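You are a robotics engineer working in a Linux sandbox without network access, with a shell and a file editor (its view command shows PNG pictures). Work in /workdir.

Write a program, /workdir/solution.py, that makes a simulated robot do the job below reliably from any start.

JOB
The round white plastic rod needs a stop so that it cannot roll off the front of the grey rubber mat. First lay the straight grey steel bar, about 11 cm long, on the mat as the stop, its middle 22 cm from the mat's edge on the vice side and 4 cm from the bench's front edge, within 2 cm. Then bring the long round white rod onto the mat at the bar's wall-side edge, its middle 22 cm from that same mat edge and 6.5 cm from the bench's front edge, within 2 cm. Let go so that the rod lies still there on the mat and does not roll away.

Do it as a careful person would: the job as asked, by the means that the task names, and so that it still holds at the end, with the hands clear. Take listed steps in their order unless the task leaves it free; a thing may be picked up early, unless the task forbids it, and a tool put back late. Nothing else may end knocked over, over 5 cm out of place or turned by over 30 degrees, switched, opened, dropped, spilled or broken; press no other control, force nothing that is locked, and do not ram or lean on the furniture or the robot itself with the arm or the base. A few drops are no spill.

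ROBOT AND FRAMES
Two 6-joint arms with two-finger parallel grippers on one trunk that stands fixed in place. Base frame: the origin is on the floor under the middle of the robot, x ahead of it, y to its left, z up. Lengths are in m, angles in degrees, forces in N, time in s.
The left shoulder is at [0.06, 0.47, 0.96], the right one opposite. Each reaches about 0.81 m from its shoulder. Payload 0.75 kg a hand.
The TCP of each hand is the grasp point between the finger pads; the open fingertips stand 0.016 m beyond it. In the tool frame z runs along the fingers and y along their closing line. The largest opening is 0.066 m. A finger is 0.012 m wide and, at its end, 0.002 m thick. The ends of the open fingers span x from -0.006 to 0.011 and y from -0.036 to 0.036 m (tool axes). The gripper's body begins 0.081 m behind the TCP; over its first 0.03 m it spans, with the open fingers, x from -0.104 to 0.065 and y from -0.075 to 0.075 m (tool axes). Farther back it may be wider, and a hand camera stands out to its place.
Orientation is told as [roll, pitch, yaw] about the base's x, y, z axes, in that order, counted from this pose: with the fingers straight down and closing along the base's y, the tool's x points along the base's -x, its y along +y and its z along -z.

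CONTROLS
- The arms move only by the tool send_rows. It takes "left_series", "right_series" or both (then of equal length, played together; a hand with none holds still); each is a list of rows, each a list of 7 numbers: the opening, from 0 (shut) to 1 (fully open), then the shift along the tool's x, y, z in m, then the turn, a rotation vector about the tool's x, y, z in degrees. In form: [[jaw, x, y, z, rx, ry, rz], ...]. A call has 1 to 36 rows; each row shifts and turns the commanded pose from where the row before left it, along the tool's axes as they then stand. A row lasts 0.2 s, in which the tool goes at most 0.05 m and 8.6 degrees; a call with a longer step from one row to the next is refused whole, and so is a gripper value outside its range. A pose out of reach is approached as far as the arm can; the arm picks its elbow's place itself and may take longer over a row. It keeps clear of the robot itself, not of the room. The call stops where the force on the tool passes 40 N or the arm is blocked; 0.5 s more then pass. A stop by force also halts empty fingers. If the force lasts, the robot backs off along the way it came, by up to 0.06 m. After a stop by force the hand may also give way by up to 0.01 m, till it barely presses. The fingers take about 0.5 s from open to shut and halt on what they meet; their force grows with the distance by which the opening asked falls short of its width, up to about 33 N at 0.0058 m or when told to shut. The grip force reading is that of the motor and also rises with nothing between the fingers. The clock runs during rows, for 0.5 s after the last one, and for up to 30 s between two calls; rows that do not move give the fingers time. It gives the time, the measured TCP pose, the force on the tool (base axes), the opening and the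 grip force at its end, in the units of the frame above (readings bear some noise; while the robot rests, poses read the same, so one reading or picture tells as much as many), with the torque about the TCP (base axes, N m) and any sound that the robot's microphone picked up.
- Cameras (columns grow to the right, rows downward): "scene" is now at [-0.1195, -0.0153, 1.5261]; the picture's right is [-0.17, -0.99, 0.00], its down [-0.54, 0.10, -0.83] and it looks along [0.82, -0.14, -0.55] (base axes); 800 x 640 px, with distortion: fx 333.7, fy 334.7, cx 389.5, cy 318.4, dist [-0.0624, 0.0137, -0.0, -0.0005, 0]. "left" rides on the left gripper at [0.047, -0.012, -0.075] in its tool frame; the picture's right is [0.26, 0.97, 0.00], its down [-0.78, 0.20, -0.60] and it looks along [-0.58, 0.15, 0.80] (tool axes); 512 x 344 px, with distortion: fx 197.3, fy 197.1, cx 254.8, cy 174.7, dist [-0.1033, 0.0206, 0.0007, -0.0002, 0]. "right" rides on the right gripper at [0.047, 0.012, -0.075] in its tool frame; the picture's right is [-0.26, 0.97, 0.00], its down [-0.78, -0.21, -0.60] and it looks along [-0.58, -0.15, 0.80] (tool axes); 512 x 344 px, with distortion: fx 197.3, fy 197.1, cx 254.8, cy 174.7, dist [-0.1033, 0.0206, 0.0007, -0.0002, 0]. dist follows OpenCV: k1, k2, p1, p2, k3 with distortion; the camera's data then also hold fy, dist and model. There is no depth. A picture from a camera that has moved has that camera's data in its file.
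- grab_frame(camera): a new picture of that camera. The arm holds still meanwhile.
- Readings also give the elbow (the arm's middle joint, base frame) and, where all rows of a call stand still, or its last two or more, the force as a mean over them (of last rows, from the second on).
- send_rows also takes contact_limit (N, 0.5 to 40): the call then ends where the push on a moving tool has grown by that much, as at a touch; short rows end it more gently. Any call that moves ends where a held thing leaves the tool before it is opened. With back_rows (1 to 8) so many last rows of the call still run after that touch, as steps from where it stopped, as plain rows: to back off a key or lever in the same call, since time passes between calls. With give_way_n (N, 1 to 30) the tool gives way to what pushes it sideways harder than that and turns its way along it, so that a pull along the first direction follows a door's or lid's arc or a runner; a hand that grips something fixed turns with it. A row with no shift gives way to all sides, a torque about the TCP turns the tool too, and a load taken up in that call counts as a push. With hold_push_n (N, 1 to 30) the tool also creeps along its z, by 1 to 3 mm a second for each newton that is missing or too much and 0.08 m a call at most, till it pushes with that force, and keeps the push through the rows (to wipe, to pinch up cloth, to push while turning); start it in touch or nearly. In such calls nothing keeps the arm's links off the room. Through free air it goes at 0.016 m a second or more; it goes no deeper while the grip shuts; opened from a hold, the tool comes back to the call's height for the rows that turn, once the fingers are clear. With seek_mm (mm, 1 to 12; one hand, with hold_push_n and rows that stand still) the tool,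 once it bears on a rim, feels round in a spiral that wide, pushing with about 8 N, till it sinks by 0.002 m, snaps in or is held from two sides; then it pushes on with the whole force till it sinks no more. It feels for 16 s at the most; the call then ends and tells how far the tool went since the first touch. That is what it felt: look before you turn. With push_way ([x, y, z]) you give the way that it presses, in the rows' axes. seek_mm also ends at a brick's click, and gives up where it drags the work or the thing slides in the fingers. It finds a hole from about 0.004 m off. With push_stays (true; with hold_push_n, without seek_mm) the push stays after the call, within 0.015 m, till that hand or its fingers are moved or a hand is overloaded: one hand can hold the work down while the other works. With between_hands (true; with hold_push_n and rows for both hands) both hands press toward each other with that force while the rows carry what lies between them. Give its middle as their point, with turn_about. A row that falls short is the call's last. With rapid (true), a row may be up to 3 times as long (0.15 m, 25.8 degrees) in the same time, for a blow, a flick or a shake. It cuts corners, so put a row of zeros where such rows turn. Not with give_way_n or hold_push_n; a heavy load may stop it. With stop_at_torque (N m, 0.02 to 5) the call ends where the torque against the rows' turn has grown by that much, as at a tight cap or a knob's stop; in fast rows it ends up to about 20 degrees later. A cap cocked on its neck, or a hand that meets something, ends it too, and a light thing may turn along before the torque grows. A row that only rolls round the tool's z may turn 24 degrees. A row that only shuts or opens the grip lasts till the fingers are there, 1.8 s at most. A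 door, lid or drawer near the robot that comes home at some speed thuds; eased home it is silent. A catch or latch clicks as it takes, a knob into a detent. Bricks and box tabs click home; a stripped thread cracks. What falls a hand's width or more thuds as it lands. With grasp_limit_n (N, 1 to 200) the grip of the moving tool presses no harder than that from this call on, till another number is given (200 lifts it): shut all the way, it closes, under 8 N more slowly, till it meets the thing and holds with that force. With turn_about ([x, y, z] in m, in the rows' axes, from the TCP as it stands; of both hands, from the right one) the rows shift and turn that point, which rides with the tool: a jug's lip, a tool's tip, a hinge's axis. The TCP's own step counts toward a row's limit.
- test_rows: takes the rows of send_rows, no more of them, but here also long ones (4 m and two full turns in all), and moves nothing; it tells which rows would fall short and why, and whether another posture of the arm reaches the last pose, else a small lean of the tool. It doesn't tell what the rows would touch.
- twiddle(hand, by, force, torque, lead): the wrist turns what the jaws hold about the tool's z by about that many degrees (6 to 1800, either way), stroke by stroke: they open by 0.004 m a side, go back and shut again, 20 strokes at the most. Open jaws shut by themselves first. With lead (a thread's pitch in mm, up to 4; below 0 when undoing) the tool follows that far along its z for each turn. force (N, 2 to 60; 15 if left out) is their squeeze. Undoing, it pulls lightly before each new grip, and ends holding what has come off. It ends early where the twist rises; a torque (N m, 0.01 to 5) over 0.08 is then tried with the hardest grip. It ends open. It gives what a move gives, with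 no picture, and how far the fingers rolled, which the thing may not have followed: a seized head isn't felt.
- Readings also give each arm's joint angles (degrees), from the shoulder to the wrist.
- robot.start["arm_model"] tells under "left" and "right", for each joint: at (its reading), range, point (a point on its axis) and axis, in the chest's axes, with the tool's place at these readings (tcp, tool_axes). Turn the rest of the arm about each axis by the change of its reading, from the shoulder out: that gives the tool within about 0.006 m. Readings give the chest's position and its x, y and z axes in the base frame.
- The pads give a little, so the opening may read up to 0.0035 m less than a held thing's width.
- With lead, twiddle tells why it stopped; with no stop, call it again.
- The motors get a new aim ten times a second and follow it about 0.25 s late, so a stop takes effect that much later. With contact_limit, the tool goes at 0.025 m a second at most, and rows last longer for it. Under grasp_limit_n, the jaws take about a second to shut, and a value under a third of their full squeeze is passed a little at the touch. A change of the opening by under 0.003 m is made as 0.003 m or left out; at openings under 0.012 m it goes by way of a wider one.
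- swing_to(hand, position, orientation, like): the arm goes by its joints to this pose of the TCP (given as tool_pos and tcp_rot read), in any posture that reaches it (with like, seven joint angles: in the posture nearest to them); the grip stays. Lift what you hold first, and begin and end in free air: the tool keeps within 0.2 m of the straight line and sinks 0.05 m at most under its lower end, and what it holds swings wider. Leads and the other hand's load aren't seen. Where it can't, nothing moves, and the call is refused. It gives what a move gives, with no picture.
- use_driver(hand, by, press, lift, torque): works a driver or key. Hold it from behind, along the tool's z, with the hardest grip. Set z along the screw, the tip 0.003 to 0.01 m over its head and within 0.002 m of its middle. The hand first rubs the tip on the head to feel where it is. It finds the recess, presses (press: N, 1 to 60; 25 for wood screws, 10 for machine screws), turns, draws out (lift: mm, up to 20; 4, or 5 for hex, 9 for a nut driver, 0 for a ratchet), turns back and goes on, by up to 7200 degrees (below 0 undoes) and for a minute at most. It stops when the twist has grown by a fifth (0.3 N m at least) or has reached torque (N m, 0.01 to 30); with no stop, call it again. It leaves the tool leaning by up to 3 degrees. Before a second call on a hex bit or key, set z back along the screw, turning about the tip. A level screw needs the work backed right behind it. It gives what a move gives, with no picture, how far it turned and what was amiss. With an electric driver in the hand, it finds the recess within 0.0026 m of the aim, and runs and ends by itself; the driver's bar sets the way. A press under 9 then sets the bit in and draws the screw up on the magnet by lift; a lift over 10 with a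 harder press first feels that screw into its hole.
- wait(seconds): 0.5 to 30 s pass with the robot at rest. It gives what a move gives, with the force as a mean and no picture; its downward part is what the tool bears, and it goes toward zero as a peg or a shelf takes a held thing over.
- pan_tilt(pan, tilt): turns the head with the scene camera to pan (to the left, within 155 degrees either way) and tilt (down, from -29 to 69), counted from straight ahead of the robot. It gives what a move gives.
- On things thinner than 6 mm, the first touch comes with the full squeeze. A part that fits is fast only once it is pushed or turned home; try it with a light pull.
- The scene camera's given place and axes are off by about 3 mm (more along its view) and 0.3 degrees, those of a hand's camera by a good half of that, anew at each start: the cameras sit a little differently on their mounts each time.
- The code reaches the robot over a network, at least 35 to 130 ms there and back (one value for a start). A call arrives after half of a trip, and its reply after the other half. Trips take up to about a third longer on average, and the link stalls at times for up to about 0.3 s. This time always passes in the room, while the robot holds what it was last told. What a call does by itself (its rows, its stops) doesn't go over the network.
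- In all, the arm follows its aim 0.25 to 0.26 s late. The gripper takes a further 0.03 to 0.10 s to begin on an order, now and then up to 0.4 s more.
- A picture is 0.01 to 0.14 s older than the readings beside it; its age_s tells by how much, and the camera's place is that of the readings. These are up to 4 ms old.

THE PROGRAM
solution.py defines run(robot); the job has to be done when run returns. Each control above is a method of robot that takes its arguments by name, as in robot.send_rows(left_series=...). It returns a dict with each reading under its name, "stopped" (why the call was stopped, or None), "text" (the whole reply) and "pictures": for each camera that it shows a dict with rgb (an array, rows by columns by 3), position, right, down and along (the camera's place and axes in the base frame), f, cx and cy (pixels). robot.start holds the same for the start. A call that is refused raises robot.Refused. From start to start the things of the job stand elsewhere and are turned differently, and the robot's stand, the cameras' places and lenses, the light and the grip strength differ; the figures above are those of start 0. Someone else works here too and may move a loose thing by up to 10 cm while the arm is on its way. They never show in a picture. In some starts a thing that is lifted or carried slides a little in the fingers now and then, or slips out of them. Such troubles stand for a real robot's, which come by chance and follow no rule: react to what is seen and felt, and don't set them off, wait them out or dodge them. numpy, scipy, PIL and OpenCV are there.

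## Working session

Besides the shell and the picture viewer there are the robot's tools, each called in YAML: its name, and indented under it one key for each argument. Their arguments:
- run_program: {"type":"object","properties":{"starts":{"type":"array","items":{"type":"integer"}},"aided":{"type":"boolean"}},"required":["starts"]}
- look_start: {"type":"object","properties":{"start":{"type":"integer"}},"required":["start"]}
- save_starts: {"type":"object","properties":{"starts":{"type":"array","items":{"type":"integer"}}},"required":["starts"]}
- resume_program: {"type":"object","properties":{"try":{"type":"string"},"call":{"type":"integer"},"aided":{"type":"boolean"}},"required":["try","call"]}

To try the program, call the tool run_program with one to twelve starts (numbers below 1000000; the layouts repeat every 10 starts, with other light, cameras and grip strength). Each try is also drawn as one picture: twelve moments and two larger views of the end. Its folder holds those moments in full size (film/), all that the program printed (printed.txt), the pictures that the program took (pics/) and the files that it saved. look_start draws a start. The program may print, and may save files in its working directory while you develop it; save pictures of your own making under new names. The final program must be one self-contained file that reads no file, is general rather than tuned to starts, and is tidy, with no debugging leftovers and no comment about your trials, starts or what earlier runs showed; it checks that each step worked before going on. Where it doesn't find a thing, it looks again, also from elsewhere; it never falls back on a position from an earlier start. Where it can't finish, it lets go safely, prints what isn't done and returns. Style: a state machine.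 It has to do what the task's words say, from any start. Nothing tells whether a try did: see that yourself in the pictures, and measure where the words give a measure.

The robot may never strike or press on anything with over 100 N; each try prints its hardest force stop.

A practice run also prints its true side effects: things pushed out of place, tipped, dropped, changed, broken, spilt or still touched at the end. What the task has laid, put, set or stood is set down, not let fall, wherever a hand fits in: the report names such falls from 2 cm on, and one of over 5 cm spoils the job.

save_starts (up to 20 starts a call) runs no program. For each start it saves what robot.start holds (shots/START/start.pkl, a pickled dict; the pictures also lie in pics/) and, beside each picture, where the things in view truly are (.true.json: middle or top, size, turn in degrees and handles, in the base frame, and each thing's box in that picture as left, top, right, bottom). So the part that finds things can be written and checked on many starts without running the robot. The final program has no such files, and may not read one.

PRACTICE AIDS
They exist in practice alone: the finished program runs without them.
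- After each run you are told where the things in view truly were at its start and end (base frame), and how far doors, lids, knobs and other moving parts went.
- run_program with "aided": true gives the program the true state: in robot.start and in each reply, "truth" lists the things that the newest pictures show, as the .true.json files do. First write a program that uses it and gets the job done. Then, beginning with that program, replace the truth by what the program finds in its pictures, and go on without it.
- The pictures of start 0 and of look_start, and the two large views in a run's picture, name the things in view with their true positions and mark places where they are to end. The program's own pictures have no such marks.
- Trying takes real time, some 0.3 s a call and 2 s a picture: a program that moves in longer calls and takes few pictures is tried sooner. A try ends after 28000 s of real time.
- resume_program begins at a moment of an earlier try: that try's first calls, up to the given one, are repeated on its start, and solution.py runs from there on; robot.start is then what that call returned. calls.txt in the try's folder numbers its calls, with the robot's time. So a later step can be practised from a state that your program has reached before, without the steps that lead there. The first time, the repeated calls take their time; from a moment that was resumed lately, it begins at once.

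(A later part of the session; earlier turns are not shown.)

run_program:
  starts: [97,100,101,102,103,104,105,106,107,108,109]

```text
start 97: the program ran to its end; ended at 194 s after 137 calls; force stops 0; side effects: none; picture: runs/030_start97/film.png
truly, at the start (base frame, m): tarnished steel bar middle [0.351, 0.471, 0.889], turned -90.0 degrees; rubber bench mat top [0.325, 0.04, 0.888], turned -90.0 degrees; long white rod middle [0.281, 0.452, 0.884], turned -90.0 degrees; air hose middle [0.536, -0.411, 0.905]; red shop rag middle [0.567, -0.525, 0.891], its own corners [[0.468, -0.524, 0.882], [0.514, -0.55, 0.881], [0.666, -0.607, 0.883], [0.624, -0.412, 0.881]], 52% lying open; fine buffing disc middle [0.435, 0.357, 0.909], turned -12.0 degrees; grinder spindle middle [0.431, 0.336, 0.909], turned to 0.0 degrees (shut 0.0, open 360.0); aluminium workpiece middle [0.23, 0.635, 1.023], turned -90.0 degrees; throttle lever middle [0.401, 0.201, 0.942], turned to -0.0 degrees (shut 0.0, open 10.0); vice jaw middle [0.218, 0.638, 0.955], slid to -0.0004 (shut -0.036, open 0.07); air die grinder middle [0.402, 0.207, 0.912], turned -12.0 degrees; rag can lid middle [0.549, 0.54, 1.064], turned -90.0 degrees; steel bushing middle [0.525, 0.338, 0.888], turned -90.0 degrees; stainless rag can middle [0.549, 0.54, 0.971], turned -90.0 degrees; vice handle middle [0.124, 0.638, 0.933], turned to -39.4 degrees (shut 0.0, open 360.0); coupler locking sleeve middle [0.384, 0.124, 0.908], slid to -0.0 (shut 0.0, open 0.005)
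truly, at the end (base frame, m): tarnished steel bar middle [0.289, 0.099, 0.897], turned -90.0 degrees; rubber bench mat top [0.325, 0.04, 0.888], turned -90.0 degrees; long white rod middle [0.31, 0.098, 0.892], turned -89.0 degrees; aluminium workpiece middle [0.23, 0.635, 1.023], turned -90.0 degrees; vice jaw middle [0.218, 0.638, 0.955], slid to -0.0004 (shut -0.036, open 0.07); rag can lid middle [0.549, 0.54, 1.064], turned -90.0 degrees; fine buffing disc middle [0.435, 0.357, 0.909], turned -12.0 degrees; grinder spindle middle [0.431, 0.336, 0.909], turned to 0.0 degrees (shut 0.0, open 360.0); vice handle middle [0.124, 0.638, 0.933], turned to -39.4 degrees (shut 0.0, open 360.0); stainless rag can middle [0.549, 0.54, 0.971], turned -90.0 degrees; air hose middle [0.536, -0.411, 0.905]; throttle lever middle [0.401, 0.201, 0.942], turned to -0.0 degrees (shut 0.0, open 10.0); air die grinder middle [0.402, 0.207, 0.912], turned -12.0 degrees; vice tommy bar middle [0.121, 0.68, 0.882], slid to -0.0 (shut 0.0, open 0.132); steel bushing middle [0.525, 0.338, 0.888], turned -90.0 degrees; throttle safety catch middle [0.393, 0.163, 0.948], turned to -0.0 degrees (shut 0.0, open 65.0)
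truly, parts that move: grinder spindle turns from 0 (shut) to 360 (open) degrees: 0 at the start, 0 to 0 on the way, 0 at the end; throttle lever turns from 0 (shut) to 10 (open) degrees: -0 at the start, -0 to -0 on the way, -0 at the end; vice jaw slides from -36 (shut) to 70 (open) mm: -0.4 at the start, -0.4 to -0.4 on the way, -0.4 at the end; vice handle turns from 0 (shut) to 360 (open) degrees: -39.4 at the start, -39.4 to -39.4 on the way, -39.4 at the end; coupler locking sleeve slides from 0 (shut) to 5 (open) mm: -0 at the start, -0 to -0 on the way, -0 at the end; vice tommy bar slides from 0 (shut) to 132 (open) mm: -0 at the start, -0 to -0 on the way, -0 at the end; throttle safety catch turns from 0 (shut) to 65 (open) degrees: -0 at the start, -0 to -0 on the way, -0 at the end; lamp power switch turns from -14 (shut) to 14 (open) degrees: 14 at the start, 14 to 14 on the way, 14 at the end
APPROACH: the hand's camera does not find the steel bar where it was
Done: the bar lies on the mat as the stop, and the rod lies still at its wall side.

start 100: the program ran to its end; ended at 310 s after 206 calls; force stops 0; side effects: none; picture: runs/030_start100/film.png
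truly, at the start (base frame, m): tarnished steel bar middle [0.451, 0.075, 0.889], turned -90.0 degrees; rubber bench mat top [0.425, -0.31, 0.888], turned -90.0 degrees; long white rod middle [0.376, 0.1, 0.884], turned -90.0 degrees; throttle safety catch middle [0.493, -0.187, 0.948], turned to -0.0 degrees (shut 0.0, open 65.0); air hose coupler middle [0.48, -0.247, 0.908], turned -12.0 degrees; coupler locking sleeve middle [0.484, -0.226, 0.908], slid to -0.0 (shut 0.0, open 0.005); throttle lever middle [0.501, -0.149, 0.942], turned to -0.0 degrees (shut 0.0, open 10.0); aluminium workpiece middle [0.33, 0.285, 1.023], turned -90.0 degrees; air die grinder middle [0.502, -0.143, 0.912], turned -12.0 degrees; vice jaw middle [0.318, 0.288, 0.955], slid to -0.0004 (shut -0.036, open 0.07); vice handle middle [0.224, 0.288, 0.933], turned to -39.4 degrees (shut 0.0, open 360.0); lamp power switch middle [0.329, -0.15, 0.767], turned to 14.0 degrees (shut -14.0, open 14.0); vice tommy bar middle [0.221, 0.33, 0.882], slid to -0.0 (shut 0.0, open 0.132); grinder spindle middle [0.531, -0.014, 0.909], turned to 0.0 degrees (shut 0.0, open 360.0); fine buffing disc middle [0.535, 0.007, 0.909], turned -12.0 degrees; rubber bench mat middle [0.581, -0.394, 0.884], turned -91.0 degrees
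truly, at the end (base frame, m): tarnished steel bar middle [0.387, -0.258, 0.897], turned -87.0 degrees; rubber bench mat top [0.425, -0.31, 0.888], turned -90.0 degrees; long white rod middle [0.403, -0.254, 0.892], turned -87.0 degrees; aluminium workpiece middle [0.33, 0.285, 1.023], turned -90.0 degrees; vice jaw middle [0.318, 0.288, 0.955], slid to -0.0004 (shut -0.036, open 0.07); vice handle middle [0.224, 0.288, 0.933], turned to -39.4 degrees (shut 0.0, open 360.0); vice tommy bar middle [0.221, 0.33, 0.882], slid to -0.0 (shut 0.0, open 0.132); air hose coupler middle [0.48, -0.247, 0.908], turned -12.0 degrees; coupler locking sleeve middle [0.484, -0.226, 0.908], slid to -0.0 (shut 0.0, open 0.005); rubber bench mat middle [0.581, -0.394, 0.884], turned -91.0 degrees; throttle safety catch middle [0.493, -0.187, 0.948], turned to -0.0 degrees (shut 0.0, open 65.0); chalk jar lid middle [0.643, 0.321, 0.933], turned -90.0 degrees; throttle lever middle [0.501, -0.149, 0.942], turned to -0.0 degrees (shut 0.0, open 10.0)
truly, parts that move: throttle safety catch turns from 0 (shut) to 65 (open) degrees: -0 at the start, -0 to -0 on the way, -0 at the end; coupler locking sleeve slides from 0 (shut) to 5 (open) mm: -0 at the start, -0 to -0 on the way, -0 at the end; throttle lever turns from 0 (shut) to 10 (open) degrees: -0 at the start, -0 to -0 on the way, -0 at the end; vice jaw slides from -36 (shut) to 70 (open) mm: -0.4 at the start, -0.4 to -0.4 on the way, -0.4 at the end; vice handle turns from 0 (shut) to 360 (open) degrees: -39.4 at the start, -39.4 to -39.4 on the way, -39.4 at the end; lamp power switch turns from -14 (shut) to 14 (open) degrees: 14 at the start, 14 to 14 on the way, 14 at the end; vice tommy bar slides from 0 (shut) to 132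 (open) mm: -0 at the start, -0 to -0 on the way, -0 at the end; grinder spindle turns from 0 (shut) to 360 (open) degrees: 0 at the start, 0 to 0 on the way, 0 at the end
APPROACH: the hand's camera does not find the steel bar where it was
CARRY: the right arm was stopped: stopped in row 7 (right hand): the held thing left the tool; the commanded pose is now the measured one
Done: the bar lies on the mat as the stop, and the rod lies still at its wall side.

start 101: the program ran to its end; ended at 244 s after 160 calls; force stops 0; side effects: none; picture: runs/030_start101/film.png
truly, at the start (base frame, m): tarnished steel bar middle [0.423, 0.394, 0.889], turned -90.0 degrees; rubber bench mat top [0.375, 0.04, 0.888], turned -90.0 degrees; long white rod middle [0.323, 0.42, 0.884], turned -90.0 degrees; air hose middle [0.586, -0.411, 0.905]; red shop rag middle [0.617, -0.525, 0.891], its own corners [[0.518, -0.524, 0.882], [0.564, -0.55, 0.881], [0.716, -0.607, 0.883], [0.674, -0.412, 0.881]], 52% lying open; aluminium workpiece middle [0.28, 0.635, 1.023], turned -90.0 degrees; throttle lever middle [0.451, 0.201, 0.942], turned to -0.0 degrees (shut 0.0, open 10.0); grinder spindle middle [0.481, 0.336, 0.909], turned to 0.0 degrees (shut 0.0, open 360.0); fine buffing disc middle [0.485, 0.357, 0.909], turned -12.0 degrees; vice jaw middle [0.268, 0.638, 0.955], slid to -0.0004 (shut -0.036, open 0.07); air die grinder middle [0.452, 0.207, 0.912], turned -12.0 degrees; vice handle middle [0.174, 0.638, 0.933], turned to -39.4 degrees (shut 0.0, open 360.0); rag can lid middle [0.599, 0.54, 1.064], turned -90.0 degrees; coupler locking sleeve middle [0.434, 0.124, 0.908], slid to -0.0 (shut 0.0, open 0.005); air hose coupler middle [0.43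, 0.103, 0.908], turned -12.0 degrees; steel bushing middle [0.575, 0.338, 0.888], turned -90.0 degrees
truly, at the end (base frame, m): tarnished steel bar middle [0.342, 0.099, 0.897], turned -90.0 degrees; rubber bench mat top [0.375, 0.04, 0.888], turned -90.0 degrees; long white rod middle [0.366, 0.099, 0.892], turned -88.0 degrees; aluminium workpiece middle [0.28, 0.635, 1.023], turned -90.0 degrees; vice jaw middle [0.268, 0.638, 0.955], slid to -0.0004 (shut -0.036, open 0.07); vice handle middle [0.174, 0.638, 0.933], turned to -39.4 degrees (shut 0.0, open 360.0); fine buffing disc middle [0.485, 0.357, 0.909], turned -12.0 degrees; grinder spindle middle [0.481, 0.336, 0.909], turned to 0.0 degrees (shut 0.0, open 360.0); rag can lid middle [0.599, 0.54, 1.064], turned -90.0 degrees; vice tommy bar middle [0.171, 0.68, 0.882], slid to -0.0 (shut 0.0, open 0.132); stainless rag can middle [0.599, 0.54, 0.971], turned -90.0 degrees; throttle lever middle [0.451, 0.201, 0.942], turned to -0.0 degrees (shut 0.0, open 10.0); air die grinder middle [0.452, 0.207, 0.912], turned -12.0 degrees; air hose middle [0.586, -0.411, 0.905]; throttle safety catch middle [0.443, 0.163, 0.948], turned to -0.0 degrees (shut 0.0, open 65.0); steel bushing middle [0.575, 0.338, 0.888], turned -90.0 degrees
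truly, parts that move: throttle lever turns from 0 (shut) to 10 (open) degrees: -0 at the start, -0 to -0 on the way, -0 at the end; grinder spindle turns from 0 (shut) to 360 (open) degrees: 0 at the start, 0 to 0 on the way, 0 at the end; vice jaw slides from -36 (shut) to 70 (open) mm: -0.4 at the start, -0.4 to -0.4 on the way, -0.4 at the end; vice handle turns from 0 (shut) to 360 (open) degrees: -39.4 at the start, -39.4 to -39.4 on the way, -39.4 at the end; coupler locking sleeve slides from 0 (shut) to 5 (open) mm: -0 at the start, -0 to -0 on the way, -0 at the end; vice tommy bar slides from 0 (shut) to 132 (open) mm: -0 at the start, -0 to -0 on the way, -0 at the end; throttle safety catch turns from 0 (shut) to 65 (open) degrees: -0 at the start, -0 to -0 on the way, -0 at the end; lamp power switch turns from -14 (shut) to 14 (open) degrees: 14 at the start, 14 to 14 on the way, 14 at the end
CARRY: the left arm was stopped: stopped in row 6 (left hand): the held thing left the tool; the commanded pose is now the measured one
APPROACH: the hand's camera does not find the steel bar where it was
Done: the bar lies on the mat as the stop, and the rod lies still at its wall side.

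start 102: the program ran to its end; ended at 180 s after 127 calls; force stops 0; side effects: none; picture: runs/030_start102/film.png
truly, at the start (base frame, m): tarnished steel bar middle [0.46, 0.351, 0.889], turned -90.0 degrees; rubber bench mat top [0.425, -0.01, 0.888], turned -90.0 degrees; long white rod middle [0.386, 0.403, 0.884], turned -90.0 degrees; aluminium workpiece middle [0.33, 0.585, 1.023], turned -90.0 degrees; vice jaw middle [0.318, 0.588, 0.955], slid to -0.0004 (shut -0.036, open 0.07); air hose middle [0.636, -0.461, 0.905]; vice handle middle [0.224, 0.588, 0.933], turned to -39.4 degrees (shut 0.0, open 360.0); red shop rag middle [0.667, -0.575, 0.891], its own corners [[0.568, -0.574, 0.882], [0.614, -0.6, 0.881], [0.766, -0.657, 0.883], [0.724, -0.462, 0.881]], 52% lying open; vice tommy bar middle [0.221, 0.63, 0.882], slid to -0.0 (shut 0.0, open 0.132); fine buffing disc middle [0.535, 0.307, 0.909], turned -12.0 degrees; grinder spindle middle [0.531, 0.286, 0.909], turned to 0.0 degrees (shut 0.0, open 360.0); rag can lid middle [0.65, 0.49, 1.064], turned -90.0 degrees; throttle lever middle [0.501, 0.151, 0.942], turned to -0.0 degrees (shut 0.0, open 10.0); air die grinder middle [0.502, 0.157, 0.912], turned -12.0 degrees; stainless rag can middle [0.65, 0.49, 0.971], turned -90.0 degrees; steel bushing middle [0.625, 0.288, 0.888], turned -90.0 degrees
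truly, at the end (base frame, m): tarnished steel bar middle [0.394, 0.045, 0.897], turned -89.0 degrees; rubber bench mat top [0.425, -0.01, 0.888], turned -90.0 degrees; long white rod middle [0.418, 0.049, 0.892], turned -91.0 degrees; aluminium workpiece middle [0.33, 0.585, 1.023], turned -90.0 degrees; vice jaw middle [0.318, 0.588, 0.955], slid to -0.0004 (shut -0.036, open 0.07); vice handle middle [0.224, 0.588, 0.933], turned to -39.4 degrees (shut 0.0, open 360.0); vice tommy bar middle [0.221, 0.63, 0.882], slid to -0.0 (shut 0.0, open 0.132); rag can lid middle [0.65, 0.49, 1.064], turned -90.0 degrees; fine buffing disc middle [0.535, 0.307, 0.909], turned -12.0 degrees; grinder spindle middle [0.531, 0.286, 0.909], turned to 0.0 degrees (shut 0.0, open 360.0); stainless rag can middle [0.65, 0.49, 0.971], turned -90.0 degrees; air hose middle [0.636, -0.461, 0.905]; throttle lever middle [0.501, 0.151, 0.942], turned to -0.0 degrees (shut 0.0, open 10.0); air die grinder middle [0.502, 0.157, 0.912], turned -12.0 degrees; chalk jar lid middle [0.643, 0.621, 0.933], turned -90.0 degrees
truly, parts that move: vice jaw slides from -36 (shut) to 70 (open) mm: -0.4 at the start, -0.4 to -0.4 on the way, -0.4 at the end; vice handle turns from 0 (shut) to 360 (open) degrees: -39.4 at the start, -39.4 to -39.4 on the way, -39.4 at the end; vice tommy bar slides from 0 (shut) to 132 (open) mm: -0 at the start, -0 to -0 on the way, -0 at the end; grinder spindle turns from 0 (shut) to 360 (open) degrees: 0 at the start, 0 to 0 on the way, 0 at the end; throttle lever turns from 0 (shut) to 10 (open) degrees: -0 at the start, -0 to -0 on the way, -0 at the end; throttle safety catch turns from 0 (shut) to 65 (open) degrees: -0 at the start, -0 to -0 on the way, -0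 at the end; lamp power switch turns from -14 (shut) to 14 (open) degrees: 14 at the start, 14 to 14 on the way, 14 at the end; coupler locking sleeve slides from 0 (shut) to 5 (open) mm: -0 at the start, -0 to -0 on the way, -0 at the end
Done: the bar lies on the mat as the stop, and the rod lies still at its wall side.

start 103: the program ran to its end; ended at 270 s after 181 calls; force stops 0; side effects: none; picture: runs/030_start103/film.png
truly, at the start (base frame, m): tarnished steel bar middle [0.402, 0.396, 0.889], turned -90.0 degrees; rubber bench mat top [0.375, 0.04, 0.888], turned -90.0 degrees; long white rod middle [0.319, 0.405, 0.884], turned -90.0 degrees; air hose middle [0.586, -0.411, 0.905]; aluminium workpiece middle [0.28, 0.635, 1.023], turned -90.0 degrees; red shop rag middle [0.617, -0.525, 0.891], its own corners [[0.518, -0.524, 0.882], [0.564, -0.55, 0.881], [0.716, -0.607, 0.883], [0.674, -0.412, 0.881]], 52% lying open; rag can lid middle [0.599, 0.54, 1.064], turned -90.0 degrees; fine buffing disc middle [0.485, 0.357, 0.909], turned -12.0 degrees; vice jaw middle [0.268, 0.638, 0.955], slid to -0.0004 (shut -0.036, open 0.07); grinder spindle middle [0.481, 0.336, 0.909], turned to 0.0 degrees (shut 0.0, open 360.0); stainless rag can middle [0.599, 0.54, 0.971], turned -90.0 degrees; throttle lever middle [0.451, 0.201, 0.942], turned to -0.0 degrees (shut 0.0, open 10.0); air die grinder middle [0.452, 0.207, 0.912], turned -12.0 degrees; vice handle middle [0.174, 0.638, 0.933], turned to -39.4 degrees (shut 0.0, open 360.0); throttle safety catch middle [0.443, 0.163, 0.948], turned to -0.0 degrees (shut 0.0, open 65.0); steel bushing middle [0.575, 0.338, 0.888], turned -90.0 degrees
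truly, at the end (base frame, m): tarnished steel bar middle [0.342, 0.098, 0.897], turned -89.0 degrees; rubber bench mat top [0.375, 0.04, 0.888], turned -90.0 degrees; long white rod middle [0.363, 0.097, 0.892], turned -87.0 degrees; aluminium workpiece middle [0.28, 0.635, 1.023], turned -90.0 degrees; vice jaw middle [0.268, 0.638, 0.955], slid to -0.0004 (shut -0.036, open 0.07); vice handle middle [0.174, 0.638, 0.933], turned to -39.4 degrees (shut 0.0, open 360.0); fine buffing disc middle [0.485, 0.357, 0.909], turned -12.0 degrees; grinder spindle middle [0.481, 0.336, 0.909], turned to 0.0 degrees (shut 0.0, open 360.0); rag can lid middle [0.599, 0.54, 1.064], turned -90.0 degrees; vice tommy bar middle [0.171, 0.68, 0.882], slid to -0.0 (shut 0.0, open 0.132); throttle lever middle [0.451, 0.201, 0.942], turned to -0.0 degrees (shut 0.0, open 10.0); stainless rag can middle [0.599, 0.54, 0.971], turned -90.0 degrees; air die grinder middle [0.452, 0.207, 0.912], turned -12.0 degrees; air hose middle [0.586, -0.411, 0.905]; throttle safety catch middle [0.443, 0.163, 0.948], turned to -0.0 degrees (shut 0.0, open 65.0); steel bushing middle [0.575, 0.338, 0.888], turned -90.0 degrees
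truly, parts that move: vice jaw slides from -36 (shut) to 70 (open) mm: -0.4 at the start, -0.4 to -0.4 on the way, -0.4 at the end; grinder spindle turns from 0 (shut) to 360 (open) degrees: 0 at the start, 0 to 0 on the way, 0 at the end; throttle lever turns from 0 (shut) to 10 (open) degrees: -0 at the start, -0 to -0 on the way, -0 at the end; vice handle turns from 0 (shut) to 360 (open) degrees: -39.4 at the start, -39.4 to -39.4 on the way, -39.4 at the end; throttle safety catch turns from 0 (shut) to 65 (open) degrees: -0 at the start, -0 to -0 on the way, -0 at the end; vice tommy bar slides from 0 (shut) to 132 (open) mm: -0 at the start, -0 to -0 on the way, -0 at the end; lamp power switch turns from -14 (shut) to 14 (open) degrees: 14 at the start, 14 to 14 on the way, 14 at the end; coupler locking sleeve slides from 0 (shut) to 5 (open) mm: -0 at the start, -0 to -0 on the way, -0 at the end
APPROACH: the hand's camera does not find the steel bar where it was
Done: the bar lies on the mat as the stop, and the rod lies still at its wall side.

start 104: the program ran to its end; ended at 440 s after 286 calls; force stops 0; side effects: none; picture: runs/030_start104/film.png
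truly, at the start (base frame, m): tarnished steel bar middle [0.526, 0.238, 0.889], turned -90.0 degrees; rubber bench mat top [0.475, -0.16, 0.888], turned -90.0 degrees; long white rod middle [0.433, 0.232, 0.884], turned -90.0 degrees; aluminium workpiece middle [0.38, 0.435, 1.023], turned -90.0 degrees; throttle safety catch middle [0.543, -0.037, 0.948], turned to -0.0 degrees (shut 0.0, open 65.0); air hose coupler middle [0.53, -0.097, 0.908], turned -12.0 degrees; vice jaw middle [0.368, 0.438, 0.955], slid to -0.0004 (shut -0.036, open 0.07); coupler locking sleeve middle [0.534, -0.076, 0.908], slid to -0.0 (shut 0.0, open 0.005); vice handle middle [0.274, 0.438, 0.933], turned to -39.4 degrees (shut 0.0, open 360.0); throttle lever middle [0.551, 0.001, 0.942], turned to -0.0 degrees (shut 0.0, open 10.0); lamp power switch middle [0.379, 0.0, 0.767], turned to 14.0 degrees (shut -14.0, open 14.0); air die grinder middle [0.552, 0.007, 0.912], turned -12.0 degrees; vice tommy bar middle [0.271, 0.48, 0.882], slid to -0.0 (shut 0.0, open 0.132); grinder spindle middle [0.581, 0.136, 0.909], turned to 0.0 degrees (shut 0.0, open 360.0); fine buffing disc middle [0.585, 0.157, 0.909], turned -12.0 degrees; rubber bench mat middle [0.631, -0.244, 0.884], turned -91.0 degrees
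truly, at the end (base frame, m): tarnished steel bar middle [0.444, -0.1, 0.897], turned -91.0 degrees; rubber bench mat top [0.475, -0.16, 0.888], turned -90.0 degrees; long white rod middle [0.465, -0.1, 0.892], turned -92.0 degrees; aluminium workpiece middle [0.38, 0.435, 1.023], turned -90.0 degrees; vice jaw middle [0.368, 0.438, 0.955], slid to -0.0004 (shut -0.036, open 0.07); vice handle middle [0.274, 0.438, 0.933], turned to -39.4 degrees (shut 0.0, open 360.0); vice tommy bar middle [0.271, 0.48, 0.882], slid to -0.0 (shut 0.0, open 0.132); rag can lid middle [0.7, 0.34, 1.064], turned -90.0 degrees
truly, parts that move: throttle safety catch turns from 0 (shut) to 65 (open) degrees: -0 at the start, -0 to -0 on the way, -0 at the end; vice jaw slides from -36 (shut) to 70 (open) mm: -0.4 at the start, -0.4 to -0.4 on the way, -0.4 at the end; coupler locking sleeve slides from 0 (shut) to 5 (open) mm: -0 at the start, -0 to -0 on the way, -0 at the end; vice handle turns from 0 (shut) to 360 (open) degrees: -39.4 at the start, -39.4 to -39.4 on the way, -39.4 at the end; throttle lever turns from 0 (shut) to 10 (open) degrees: -0 at the start, -0 to -0 on the way, -0 at the end; lamp power switch turns from -14 (shut) to 14 (open) degrees: 14 at the start, 14 to 14 on the way, 14 at the end; vice tommy bar slides from 0 (shut) to 132 (open) mm: -0 at the start, -0 to -0 on the way, -0 at the end; grinder spindle turns from 0 (shut) to 360 (open) degrees: 0 at the start, 0 to 0 on the way, 0 at the end
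APPROACH: the hand's camera does not find the steel bar where it was
CARRY: the right arm was stopped: stopped in row 4 (right hand): the held thing left the tool; the commanded pose is now the measured one
Done: the bar lies on the mat as the stop, and the rod lies still at its wall side.

start 105: the program ran to its end; ended at 220 s after 148 calls; force stops 0; side effects: none; picture: runs/030_start105/film.png
truly, at the start (base frame, m): tarnished steel bar middle [0.48, 0.384, 0.889], turned -90.0 degrees; rubber bench mat top [0.425, -0.01, 0.888], turned -90.0 degrees; long white rod middle [0.369, 0.405, 0.884], turned -90.0 degrees; aluminium workpiece middle [0.33, 0.585, 1.023], turned -90.0 degrees; air hose middle [0.636, -0.461, 0.905]; vice jaw middle [0.318, 0.588, 0.955], slid to -0.0004 (shut -0.036, open 0.07); vice handle middle [0.224, 0.588, 0.933], turned to -39.4 degrees (shut 0.0, open 360.0); red shop rag middle [0.667, -0.575, 0.891], its own corners [[0.568, -0.574, 0.882], [0.614, -0.6, 0.881], [0.766, -0.657, 0.883], [0.724, -0.462, 0.881]], 52% lying open; vice tommy bar middle [0.221, 0.63, 0.882], slid to -0.0 (shut 0.0, open 0.132); rag can lid middle [0.65, 0.49, 1.064], turned -90.0 degrees; fine buffing disc middle [0.535, 0.307, 0.909], turned -12.0 degrees; grinder spindle middle [0.531, 0.286, 0.909], turned to 0.0 degrees (shut 0.0, open 360.0); throttle lever middle [0.501, 0.151, 0.942], turned to -0.0 degrees (shut 0.0, open 10.0); stainless rag can middle [0.65, 0.49, 0.971], turned -90.0 degrees; air die grinder middle [0.502, 0.157, 0.912], turned -12.0 degrees; rubber bench mat middle [0.581, -0.094, 0.884], turned -91.0 degrees
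truly, at the end (base frame, m): tarnished steel bar middle [0.391, 0.046, 0.897], turned -88.0 degrees; rubber bench mat top [0.425, -0.01, 0.888], turned -90.0 degrees; long white rod middle [0.414, 0.049, 0.892], turned -88.0 degrees; aluminium workpiece middle [0.33, 0.585, 1.023], turned -90.0 degrees; vice jaw middle [0.318, 0.588, 0.955], slid to -0.0004 (shut -0.036, open 0.07); vice handle middle [0.224, 0.588, 0.933], turned to -39.4 degrees (shut 0.0, open 360.0); vice tommy bar middle [0.221, 0.63, 0.882], slid to -0.0 (shut 0.0, open 0.132); rag can lid middle [0.65, 0.49, 1.064], turned -90.0 degrees; fine buffing disc middle [0.535, 0.307, 0.909], turned -12.0 degrees; grinder spindle middle [0.531, 0.286, 0.909], turned to 0.0 degrees (shut 0.0, open 360.0); stainless rag can middle [0.65, 0.49, 0.971], turned -90.0 degrees; air hose middle [0.636, -0.461, 0.905]; throttle lever middle [0.501, 0.151, 0.942], turned to -0.0 degrees (shut 0.0, open 10.0); chalk jar lid middle [0.643, 0.621, 0.933], turned -90.0 degrees; air die grinder middle [0.502, 0.157, 0.912], turned -12.0 degrees
truly, parts that move: vice jaw slides from -36 (shut) to 70 (open) mm: -0.4 at the start, -0.4 to -0.4 on the way, -0.4 at the end; vice handle turns from 0 (shut) to 360 (open) degrees: -39.4 at the start, -39.4 to -39.4 on the way, -39.4 at the end; vice tommy bar slides from 0 (shut) to 132 (open) mm: -0 at the start, -0 to -0 on the way, -0 at the end; grinder spindle turns from 0 (shut) to 360 (open) degrees: 0 at the start, 0 to 0 on the way, 0 at the end; throttle lever turns from 0 (shut) to 10 (open) degrees: -0 at the start, -0 to -0 on the way, -0 at the end; throttle safety catch turns from 0 (shut) to 65 (open) degrees: -0 at the start, -0 to -0 on the way, -0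 at the end; lamp power switch turns from -14 (shut) to 14 (open) degrees: 14 at the start, 14 to 14 on the way, 14 at the end; coupler locking sleeve slides from 0 (shut) to 5 (open) mm: -0 at the start, -0 to -0 on the way, -0 at the end
CARRY: the left arm was stopped: stopped in row 1 (left hand): the held thing left the tool; the commanded pose is now the measured one
Done: the bar lies on the mat as the stop, and the rod lies still at its wall side.

start 106: the program ran to its end; ended at 293 s after 199 calls; force stops 0; side effects: none; picture: runs/030_start106/film.png
truly, at the start (base frame, m): tarnished steel bar middle [0.51, 0.093, 0.889], turned -90.0 degrees; rubber bench mat top [0.475, -0.26, 0.888], turned -90.0 degrees; long white rod middle [0.445, 0.113, 0.884], turned -90.0 degrees; throttle safety catch middle [0.543, -0.137, 0.948], turned to -0.0 degrees (shut 0.0, open 65.0); air hose coupler middle [0.53, -0.197, 0.908], turned -12.0 degrees; coupler locking sleeve middle [0.534, -0.176, 0.908], slid to -0.0 (shut 0.0, open 0.005); throttle lever middle [0.551, -0.099, 0.942], turned to -0.0 degrees (shut 0.0, open 10.0); aluminium workpiece middle [0.38, 0.335, 1.023], turned -90.0 degrees; air die grinder middle [0.552, -0.094, 0.912], turned -12.0 degrees; vice handle middle [0.274, 0.338, 0.933], turned to -39.4 degrees (shut 0.0, open 360.0); vice jaw middle [0.368, 0.337, 0.955], slid to -0.0004 (shut -0.036, open 0.07); lamp power switch middle [0.379, -0.1, 0.767], turned to 14.0 degrees (shut -14.0, open 14.0); rubber bench mat middle [0.63, -0.345, 0.884], turned -91.0 degrees; vice tommy bar middle [0.272, 0.38, 0.882], slid to -0.0 (shut 0.0, open 0.132); grinder spindle middle [0.581, 0.036, 0.909], turned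 to 0.0 degrees (shut 0.0, open 360.0); fine buffing disc middle [0.585, 0.057, 0.909], turned -12.0 degrees
truly, at the end (base frame, m): tarnished steel bar middle [0.442, -0.204, 0.897], turned -90.0 degrees; rubber bench mat top [0.475, -0.26, 0.888], turned -90.0 degrees; long white rod middle [0.465, -0.201, 0.892], turned -92.0 degrees; aluminium workpiece middle [0.38, 0.335, 1.023], turned -90.0 degrees; vice jaw middle [0.368, 0.337, 0.955], slid to -0.0004 (shut -0.036, open 0.07); vice handle middle [0.274, 0.338, 0.933], turned to -39.4 degrees (shut 0.0, open 360.0); vice tommy bar middle [0.272, 0.38, 0.882], slid to -0.0 (shut 0.0, open 0.132); air hose coupler middle [0.53, -0.197, 0.908], turned -12.0 degrees; rubber bench mat middle [0.63, -0.345, 0.884], turned -91.0 degrees
truly, parts that move: throttle safety catch turns from 0 (shut) to 65 (open) degrees: -0 at the start, -0 to -0 on the way, -0 at the end; coupler locking sleeve slides from 0 (shut) to 5 (open) mm: -0 at the start, -0 to -0 on the way, -0 at the end; throttle lever turns from 0 (shut) to 10 (open) degrees: -0 at the start, -0 to -0 on the way, -0 at the end; vice handle turns from 0 (shut) to 360 (open) degrees: -39.4 at the start, -39.4 to -39.4 on the way, -39.4 at the end; vice jaw slides from -36 (shut) to 70 (open) mm: -0.4 at the start, -0.4 to -0.4 on the way, -0.4 at the end; lamp power switch turns from -14 (shut) to 14 (open) degrees: 14 at the start, 14 to 14 on the way, 14 at the end; vice tommy bar slides from 0 (shut) to 132 (open) mm: -0 at the start, -0 to -0 on the way, -0 at the end; grinder spindle turns from 0 (shut) to 360 (open) degrees: 0 at the start, 0 to 0 on the way, 0 at the end
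Done: the bar lies on the mat as the stop, and the rod lies still at its wall side.

start 107: the program ran to its end; ended at 203 s after 140 calls; force stops 0; side effects: none; picture: runs/030_start107/film.png
truly, at the start (base frame, m): tarnished steel bar middle [0.351, 0.471, 0.889], turned -90.0 degrees; rubber bench mat top [0.325, 0.04, 0.888], turned -90.0 degrees; long white rod middle [0.281, 0.452, 0.884], turned -90.0 degrees; air hose middle [0.536, -0.411, 0.905]; red shop rag middle [0.567, -0.525, 0.891], its own corners [[0.468, -0.524, 0.882], [0.514, -0.55, 0.881], [0.666, -0.607, 0.883], [0.624, -0.412, 0.881]], 52% lying open; aluminium workpiece middle [0.23, 0.635, 1.023], turned -90.0 degrees; fine buffing disc middle [0.435, 0.357, 0.909], turned -12.0 degrees; grinder spindle middle [0.431, 0.336, 0.909], turned to 0.0 degrees (shut 0.0, open 360.0); vice jaw middle [0.218, 0.638, 0.955], slid to -0.0004 (shut -0.036, open 0.07); throttle lever middle [0.401, 0.201, 0.942], turned to -0.0 degrees (shut 0.0, open 10.0); air die grinder middle [0.402, 0.207, 0.912], turned -12.0 degrees; rag can lid middle [0.549, 0.54, 1.064], turned -90.0 degrees; vice handle middle [0.124, 0.638, 0.933], turned to -39.4 degrees (shut 0.0, open 360.0); steel bushing middle [0.525, 0.338, 0.888], turned -90.0 degrees; stainless rag can middle [0.549, 0.54, 0.971], turned -90.0 degrees; coupler locking sleeve middle [0.384, 0.124, 0.908], slid to -0.0 (shut 0.0, open 0.005)
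truly, at the end (base frame, m): tarnished steel bar middle [0.287, 0.1, 0.897], turned -89.0 degrees; rubber bench mat top [0.325, 0.04, 0.888], turned -90.0 degrees; long white rod middle [0.306, 0.094, 0.892], turned -88.0 degrees; aluminium workpiece middle [0.23, 0.635, 1.023], turned -90.0 degrees; vice jaw middle [0.218, 0.638, 0.955], slid to -0.0004 (shut -0.036, open 0.07); rag can lid middle [0.549, 0.54, 1.064], turned -90.0 degrees; fine buffing disc middle [0.435, 0.357, 0.909], turned -12.0 degrees; grinder spindle middle [0.431, 0.336, 0.909], turned to 0.0 degrees (shut 0.0, open 360.0); vice handle middle [0.124, 0.638, 0.933], turned to -39.4 degrees (shut 0.0, open 360.0); stainless rag can middle [0.549, 0.54, 0.971], turned -90.0 degrees; air hose middle [0.536, -0.411, 0.905]; throttle lever middle [0.401, 0.201, 0.942], turned to -0.0 degrees (shut 0.0, open 10.0); air die grinder middle [0.402, 0.207, 0.912], turned -12.0 degrees; vice tommy bar middle [0.121, 0.68, 0.882], slid to -0.0 (shut 0.0, open 0.132); steel bushing middle [0.525, 0.338, 0.888], turned -90.0 degrees; throttle safety catch middle [0.393, 0.163, 0.948], turned to -0.0 degrees (shut 0.0, open 65.0)
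truly, parts that move: grinder spindle turns from 0 (shut) to 360 (open) degrees: 0 at the start, 0 to 0 on the way, 0 at the end; vice jaw slides from -36 (shut) to 70 (open) mm: -0.4 at the start, -0.4 to -0.4 on the way, -0.4 at the end; throttle lever turns from 0 (shut) to 10 (open) degrees: -0 at the start, -0 to -0 on the way, -0 at the end; vice handle turns from 0 (shut) to 360 (open) degrees: -39.4 at the start, -39.4 to -39.4 on the way, -39.4 at the end; coupler locking sleeve slides from 0 (shut) to 5 (open) mm: -0 at the start, -0 to -0 on the way, -0 at the end; vice tommy bar slides from 0 (shut) to 132 (open) mm: -0 at the start, -0 to -0 on the way, -0 at the end; throttle safety catch turns from 0 (shut) to 65 (open) degrees: -0 at the start, -0 to -0 on the way, -0 at the end; lamp power switch turns from -14 (shut) to 14 (open) degrees: 14 at the start, 14 to 14 on the way, 14 at the end
APPROACH: the hand's camera does not find the steel bar where it was
Done: the bar lies on the mat as the stop, and the rod lies still at its wall side.

start 108: the program ran to its end; ended at 340 s after 221 calls; force stops 0; side effects: none; picture: runs/030_start108/film.png
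truly, at the start (base frame, m): tarnished steel bar middle [0.45, 0.152, 0.889], turned -90.0 degrees; rubber bench mat top [0.475, -0.26, 0.888], turned -90.0 degrees; long white rod middle [0.42, 0.109, 0.884], turned -90.0 degrees; air hose coupler middle [0.53, -0.197, 0.908], turned -12.0 degrees; coupler locking sleeve middle [0.534, -0.176, 0.908], slid to -0.0 (shut 0.0, open 0.005); throttle lever middle [0.551, -0.099, 0.942], turned to -0.0 degrees (shut 0.0, open 10.0); aluminium workpiece middle [0.38, 0.335, 1.023], turned -90.0 degrees; air die grinder middle [0.552, -0.093, 0.912], turned -12.0 degrees; vice handle middle [0.274, 0.338, 0.933], turned to -39.4 degrees (shut 0.0, open 360.0); vice jaw middle [0.368, 0.338, 0.955], slid to -0.0004 (shut -0.036, open 0.07); rubber bench mat middle [0.631, -0.344, 0.884], turned -91.0 degrees; lamp power switch middle [0.379, -0.1, 0.767], turned to 14.0 degrees (shut -14.0, open 14.0); vice tommy bar middle [0.271, 0.38, 0.882], slid to -0.0 (shut 0.0, open 0.132); grinder spindle middle [0.581, 0.036, 0.909], turned to 0.0 degrees (shut 0.0, open 360.0); fine buffing disc middle [0.585, 0.057, 0.909], turned -12.0 degrees; wash bottle cap middle [0.776, -0.175, 1.067], turned -90.0 degrees
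truly, at the end (base frame, m): tarnished steel bar middle [0.447, -0.2, 0.897], turned -90.0 degrees; rubber bench mat top [0.475, -0.26, 0.888], turned -90.0 degrees; long white rod middle [0.469, -0.197, 0.892], turned -91.0 degrees; aluminium workpiece middle [0.38, 0.335, 1.023], turned -90.0 degrees; vice jaw middle [0.368, 0.338, 0.955], slid to -0.0004 (shut -0.036, open 0.07); vice handle middle [0.274, 0.338, 0.933], turned to -39.4 degrees (shut 0.0, open 360.0); vice tommy bar middle [0.271, 0.38, 0.882], slid to -0.0 (shut 0.0, open 0.132); air hose coupler middle [0.53, -0.197, 0.908], turned -12.0 degrees
truly, parts that move: coupler locking sleeve slides from 0 (shut) to 5 (open) mm: -0 at the start, -0 to -0 on the way, -0 at the end; throttle lever turns from 0 (shut) to 10 (open) degrees: -0 at the start, -0 to -0 on the way, -0 at the end; vice handle turns from 0 (shut) to 360 (open) degrees: -39.4 at the start, -39.4 to -39.4 on the way, -39.4 at the end; vice jaw slides from -36 (shut) to 70 (open) mm: -0.4 at the start, -0.4 to -0.4 on the way, -0.4 at the end; lamp power switch turns from -14 (shut) to 14 (open) degrees: 14 at the start, 14 to 14 on the way, 14 at the end; vice tommy bar slides from 0 (shut) to 132 (open) mm: -0 at the start, -0 to -0 on the way, -0 at the end; grinder spindle turns from 0 (shut) to 360 (open) degrees: 0 at the start, 0 to 0 on the way, 0 at the end; throttle safety catch turns from 0 (shut) to 65 (open) degrees: -0 at the start, -0 to -0 on the way, -0 at the end
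GRASP: the steel bar is not in the fingers
Done: the bar lies on the mat as the stop, and the rod lies still at its wall side.

start 109: the simulator could not run this start; take another
```

```bash
cd /workdir && python dev/rep.py runs/030_start100 2>&1 | cut -c1-200; python dev/rep.py runs/030_start108 m 0 45 2>&1 | cut -c1-200
```

```text
10   survey [ -5.8  -3.0] | bar [100.1 110.0] -90.4 s1.42 | rod [ 28.0 136.0] -89.9 s1.69
10   >> steel bar left off 0.00 lean 16 tilt 0 0 to [0.082 0.07 ]
13   fit bar 0.61 [  4.1 -10.1  -0.2  -4.7  -3.1  -0.0] at [104.5 111.0] -90.6 
16   fit bar -0.14 [-26.6  12.8   5.8  -0.2  -2.4   0.3] at [ 91.4  84.5] -84.8 
16   >> APPROACH: the hand's camera does not find the steel bar where it was
22   survey [ -6.1  -3.0] | bar [166.6 146.4] -92.5 s1.24 | rod [ 28.2 136.0] -89.9 s1.67
22   >> steel bar left off 0.00 lean 12 tilt -6 -3 to [0.082 0.07 ]
25   fit bar 0.68 [  4.7 -12.6   1.0  -5.6  -4.6  -2.6] at [173.3 147.5] -91.4 
28   fit bar 0.62 [ -5.0   3.4  -0.6  -6.6  -3.9  -0.7] at [169.8 142.6] -92.1 
31   fit bar 0.65 [  0.2  -0.0  -0.1  -5.6  -4.3  -0.5] at [169.8 142.8] -92.2 
63   survey [ -6.0  -3.0] | bar [ 85.2  70.5] -88.5 s1.41 | rod [ 28.2 136.0] -89.9 s1.68
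63   >> steel bar right off 0.00 lean 28 tilt 6 0 to [ 0.043 -0.216]
66   fit bar 0.61 [ -7.7   1.5  -0.9   2.3  -1.3   0.7] at [ 80.5  75.2] -89.4 
69   fit bar 0.58 [  1.6   6.6  -1.1   1.9   0.5   2.0] at [ 87.1  73.7] -90.6 
72   fit bar 0.60 [  0.8  -0.4   0.3   3.2   0.6   0.9] at [ 86.7  72.9] -90.3 
103   survey [ -6.1  -3.0] | bar [ 38.8 -219.2] -87.8 s1.42 | rod [ 28.3 136.0] -89.9 s1.66
103   >> white rod right off 0.02 lean 26 tilt 6 3 to [ 0.065 -0.215]
106   fit rod 0.75 [-12.9  -4.1  -0.3   1.4   1.8  -0.0] at [ 18.1 145.9] -90.2 
109   fit rod 0.66 [ -2.8   8.0  -1.0   1.1   1.3   0.2] at [ 26.1 148.6] -91.3 
112   fit rod 0.73 [ -5.3  -0.2  -0.2   1.6   0.5   0.0] at [ 25.9 151.0] -91.5 
129   >> CARRY: the right arm was stopped: stopped in row 7 (right hand): the held thing left the tool; the commanded pose is now the measured one
135   survey [ -6.1  -3.0] | bar [ 38.6 -219.2] -87.8 s1.38 | rod [ 77.1 -215.7] -88.6 s1.84
135   >> white rod right off 0.00 lean -12 tilt 3 0 to [ 0.065 -0.215]
138   fit rod 0.83 [ -4.2 -10.7  -1.2   1.0   0.9  -0.0] at [ 60.3 -214.8] -89.8 
141   fit rod 0.80 [  5.6   4.3  -2.6  -1.9   0.1  -0.0] at [ 64.6 -220.4] -92.4 
143   fit rod 0.82 [ 11.8   0.0   0.5  -1.7   0.6   0.2] at [ 64.3 -226.7] -91.8 
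160   fit bar 0.78 [  5.5   3.4  -1.6  -1.4   0.2  -1.0] at [ 30.0 -223.4] -89.4 
162   fit bar 0.83 [  7.3   0.4  -0.6  -0.1   0.9  -0.0] at [ 30.5 -230.7] -90.0 
180   fit bar 0.83 [ -2.8  -6.2  -0.3   2.3   0.9  -0.2] at [ 26.2 -219.6] -88.1 
180   fit rod 0.82 [ -4.1   1.3  -0.6   3.9   3.5  -0.0] at [ 56.9 -214.5] -88.7 
182   fit bar 0.82 [  4.1   2.6  -1.0   0.6   0.5  -0.4] at [ 28.9 -223.6] -89.1 
182   fit rod 0.81 [ -4.8   1.0  -0.8   1.9   2.4  -0.0] at [ 59.4 -218.3] -89.8 
197   fit bar 0.71 [ -0.0   0.2  -0.1   0.5   1.0  -0.5] at [ 29.1 -223.5] -89.1 
197   fit rod 0.77 [ -5.9 -14.1  -0.1   2.6   2.3   0.0] at [ 44.5 -217.4] -89.3 
199   fit bar 0.71 [ -2.7  -6.1  -0.7   1.3   2.0  -0.0] at [ 26.3 -219.7] -88.5 
199   fit rod 0.76 [ -4.2 -13.9   0.3   4.3   3.8   0.0] at [ 41.8 -215.1] -88.2 
201   fit bar 0.72 [ -0.4   0.0   0.1   1.1   1.9  -0.1] at [ 26.3 -219.4] -88.4 
201   fit rod 0.77 [ -4.3 -13.8   0.3   4.0   3.7   0.0] at [ 41.8 -214.7] -88.1 
206   survey [ -6.0  -3.0] | bar [ 36.2 -219.7] -87.9 s1.32 | rod [ 51.8 -215.0] -87.9 s0.00
206   >> Done: the bar lies on the mat as the stop, and the rod lies still at its wall side.
calls 207 time 310.3
0 STOW
1     l free [-122.5 453.2 262.1] err [ -2.3   3.3   2.0  -0.8  -0.7   0.1] w66.0 Fz -8.9 
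3     r free [ -4.9 -278.4 236.0] err [ -0.4  -0.3   6.0   0.5  -0.9  -0.0] w66.0 Fz -12.5 
4     r free [-122.4 -490.7 264.3] err [ -2.2  -0.6   4.2   0.7  -1.1  -0.2] w66.0 Fz 8.6 
5 SURVEY
9   survey [ -2.1  -7.0] | bar [ 50.5 134.9] -89.9 s1.14 | rod [ 22.4  94.7] -90.1 s1.71
9 PLAN
9   >> steel bar left off 0.00 lean 26 tilt 6 -10 to [ 0.07  -0.025]
9 APPROACH
10     l free [ 38.4 140.8 230.4] err [ -1.2   2.8   0.4   0.2  -0.1   0.0] w66.0 Fz -9.2 
11     l free [ 45.4 144.2 108.0] err [ -3.7  -1.5  -0.3   0.2   0.1   0.1] w66.0 Fz 6.6 
12   fit bar 0.65 [ -2.3   0.7   3.8   4.3   1.1   0.1] at [ 47.6 125.6] -86.1 
14     l free [ 49.6 128.9  57.2] err [  0.7  -1.1  -1.1  -0.1   0.4  -0.1] w32.0 Fz 5.4 
15   fit bar 0.66 [  0.2  -2.9   0.5   3.9   0.1   0.2] at [ 50.6 126.0] -85.6 
16     l free [ 51.5 131.7  55.2] err [ -0.2   1.3  -3.1   0.5   0.1  -0.3] w32.0 Fz -0.5 
17   fit bar 0.66 [  3.2  -0.2   0.1   4.6   1.4   0.9] at [ 50.5 129.2] -85.6 
17 GRASP
18     l free [ 53.6 132.8  43.1] err [  1.9  -0.8   6.8  -0.8  -0.9   0.1] w32.0 Fz 14.0 
19     l free [ 53.5 132.8  43.1] err [  1.8  -0.8   6.8  -0.9  -0.8   0.2] w32.0 Fz 15.6 
20     l free [ 52.5 132.8  43.1] err [  0.8  -0.8   6.8  -0.5  -0.8   0.3] w31.7 Fz 14.1 
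21     l free [ 52.4 132.7  43.2] err [  0.7  -0.9   6.9  -0.5  -0.8   0.2] w31.7 Fz 16.1 
22     l STEP [ 51.1 132.3  43.5] err [ -0.6  -1.3   3.3  -0.4  -0.1  -0.2] w31.5 Fz 14.6 
23     l STEP [ 53.3 132.5  43.1] err [  1.6  -1.1   5.9  -0.4  -0.5  -0.0] w31.7 Fz 17.0 
25   >> GRASP: the steel bar is not in the fingers
25 RECOVER
26     l free [ 54.8 133.7  70.8] err [  0.6   1.0  -2.3   0.4   0.0  -0.2] w0.0 Fz -8.3 
26 STOW
27     l free [ 50.3 137.1 220.0] err [  2.8  -0.7 -10.0   0.9   0.9   0.2] w0.0 Fz -11.7 
28     l free [-125.5 446.3 261.3] err [ -5.3  -3.6   1.2  -0.1  -0.0   0.1] w65.8 Fz 7.2 
29 SURVEY
31   survey [ -2.1  -7.0] | bar [ 45.7 136.0] -90.2 s1.21 | rod [ 21.4  94.6] -89.4 s1.66
31 PLAN
31   >> steel bar left off 0.00 lean 28 tilt 10 -10 to [ 0.07  -0.025]
31 APPROACH
32     l free [ 36.9 138.2 220.9] err [  1.5  -1.6  -9.1   0.8   0.7  -0.1] w65.8 Fz -9.5 
33     l free [ 45.2 149.8 119.3] err [  0.3   2.4  -1.6   0.6   0.3  -0.2] w65.8 Fz 6.9 
34   fit bar 0.60 [ -5.0  -0.2   3.3   3.1   3.2   0.4] at [ 43.7 124.0] -86.9 
36     l free [ 46.7 129.5  55.8] err [  0.8   0.2  -3.1   0.3   0.2  -0.2] w31.7 Fz 7.0 
37   fit bar 0.65 [  3.3  -3.4   1.3   5.3   0.9   0.7] at [ 47.0 127.5] -85.6 
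38     l free [ 49.6 133.7  55.1] err [  0.6   0.9  -3.8  -0.1   0.4   0.2] w31.7 Fz -1.5 
39   fit bar 0.64 [  1.9  -0.3   0.1   6.0   1.8   0.7] at [ 47.1 129.4] -85.5 
39 GRASP
40     l free [ 50.6 134.2  34.5] err [  1.4  -0.5  -2.4   0.0   0.0   0.0] w31.7 Fz 5.5 
41     l STEP [ 51.1 134.0  31.4] err [  1.9  -0.7  -0.1  -0.0  -0.2  -0.1] w31.7 Fz 6.3 
42     l STEP [ 51.2 134.1  30.4] err [  2.0  -0.6   1.9  -0.1  -0.4  -0.2] w31.7 Fz 6.1 
43     l STEP [ 51.9 133.7  26.7] err [  2.7  -1.0   1.2  -0.1  -0.4  -0.1] w31.5 Fz 11.0 
44     l STEP [ 52.3 133.9  26.7] err [  3.1  -0.8   4.2  -0.6  -0.3  -0.1] w31.2 Fz 11.8 
calls 222 time 339.6
```

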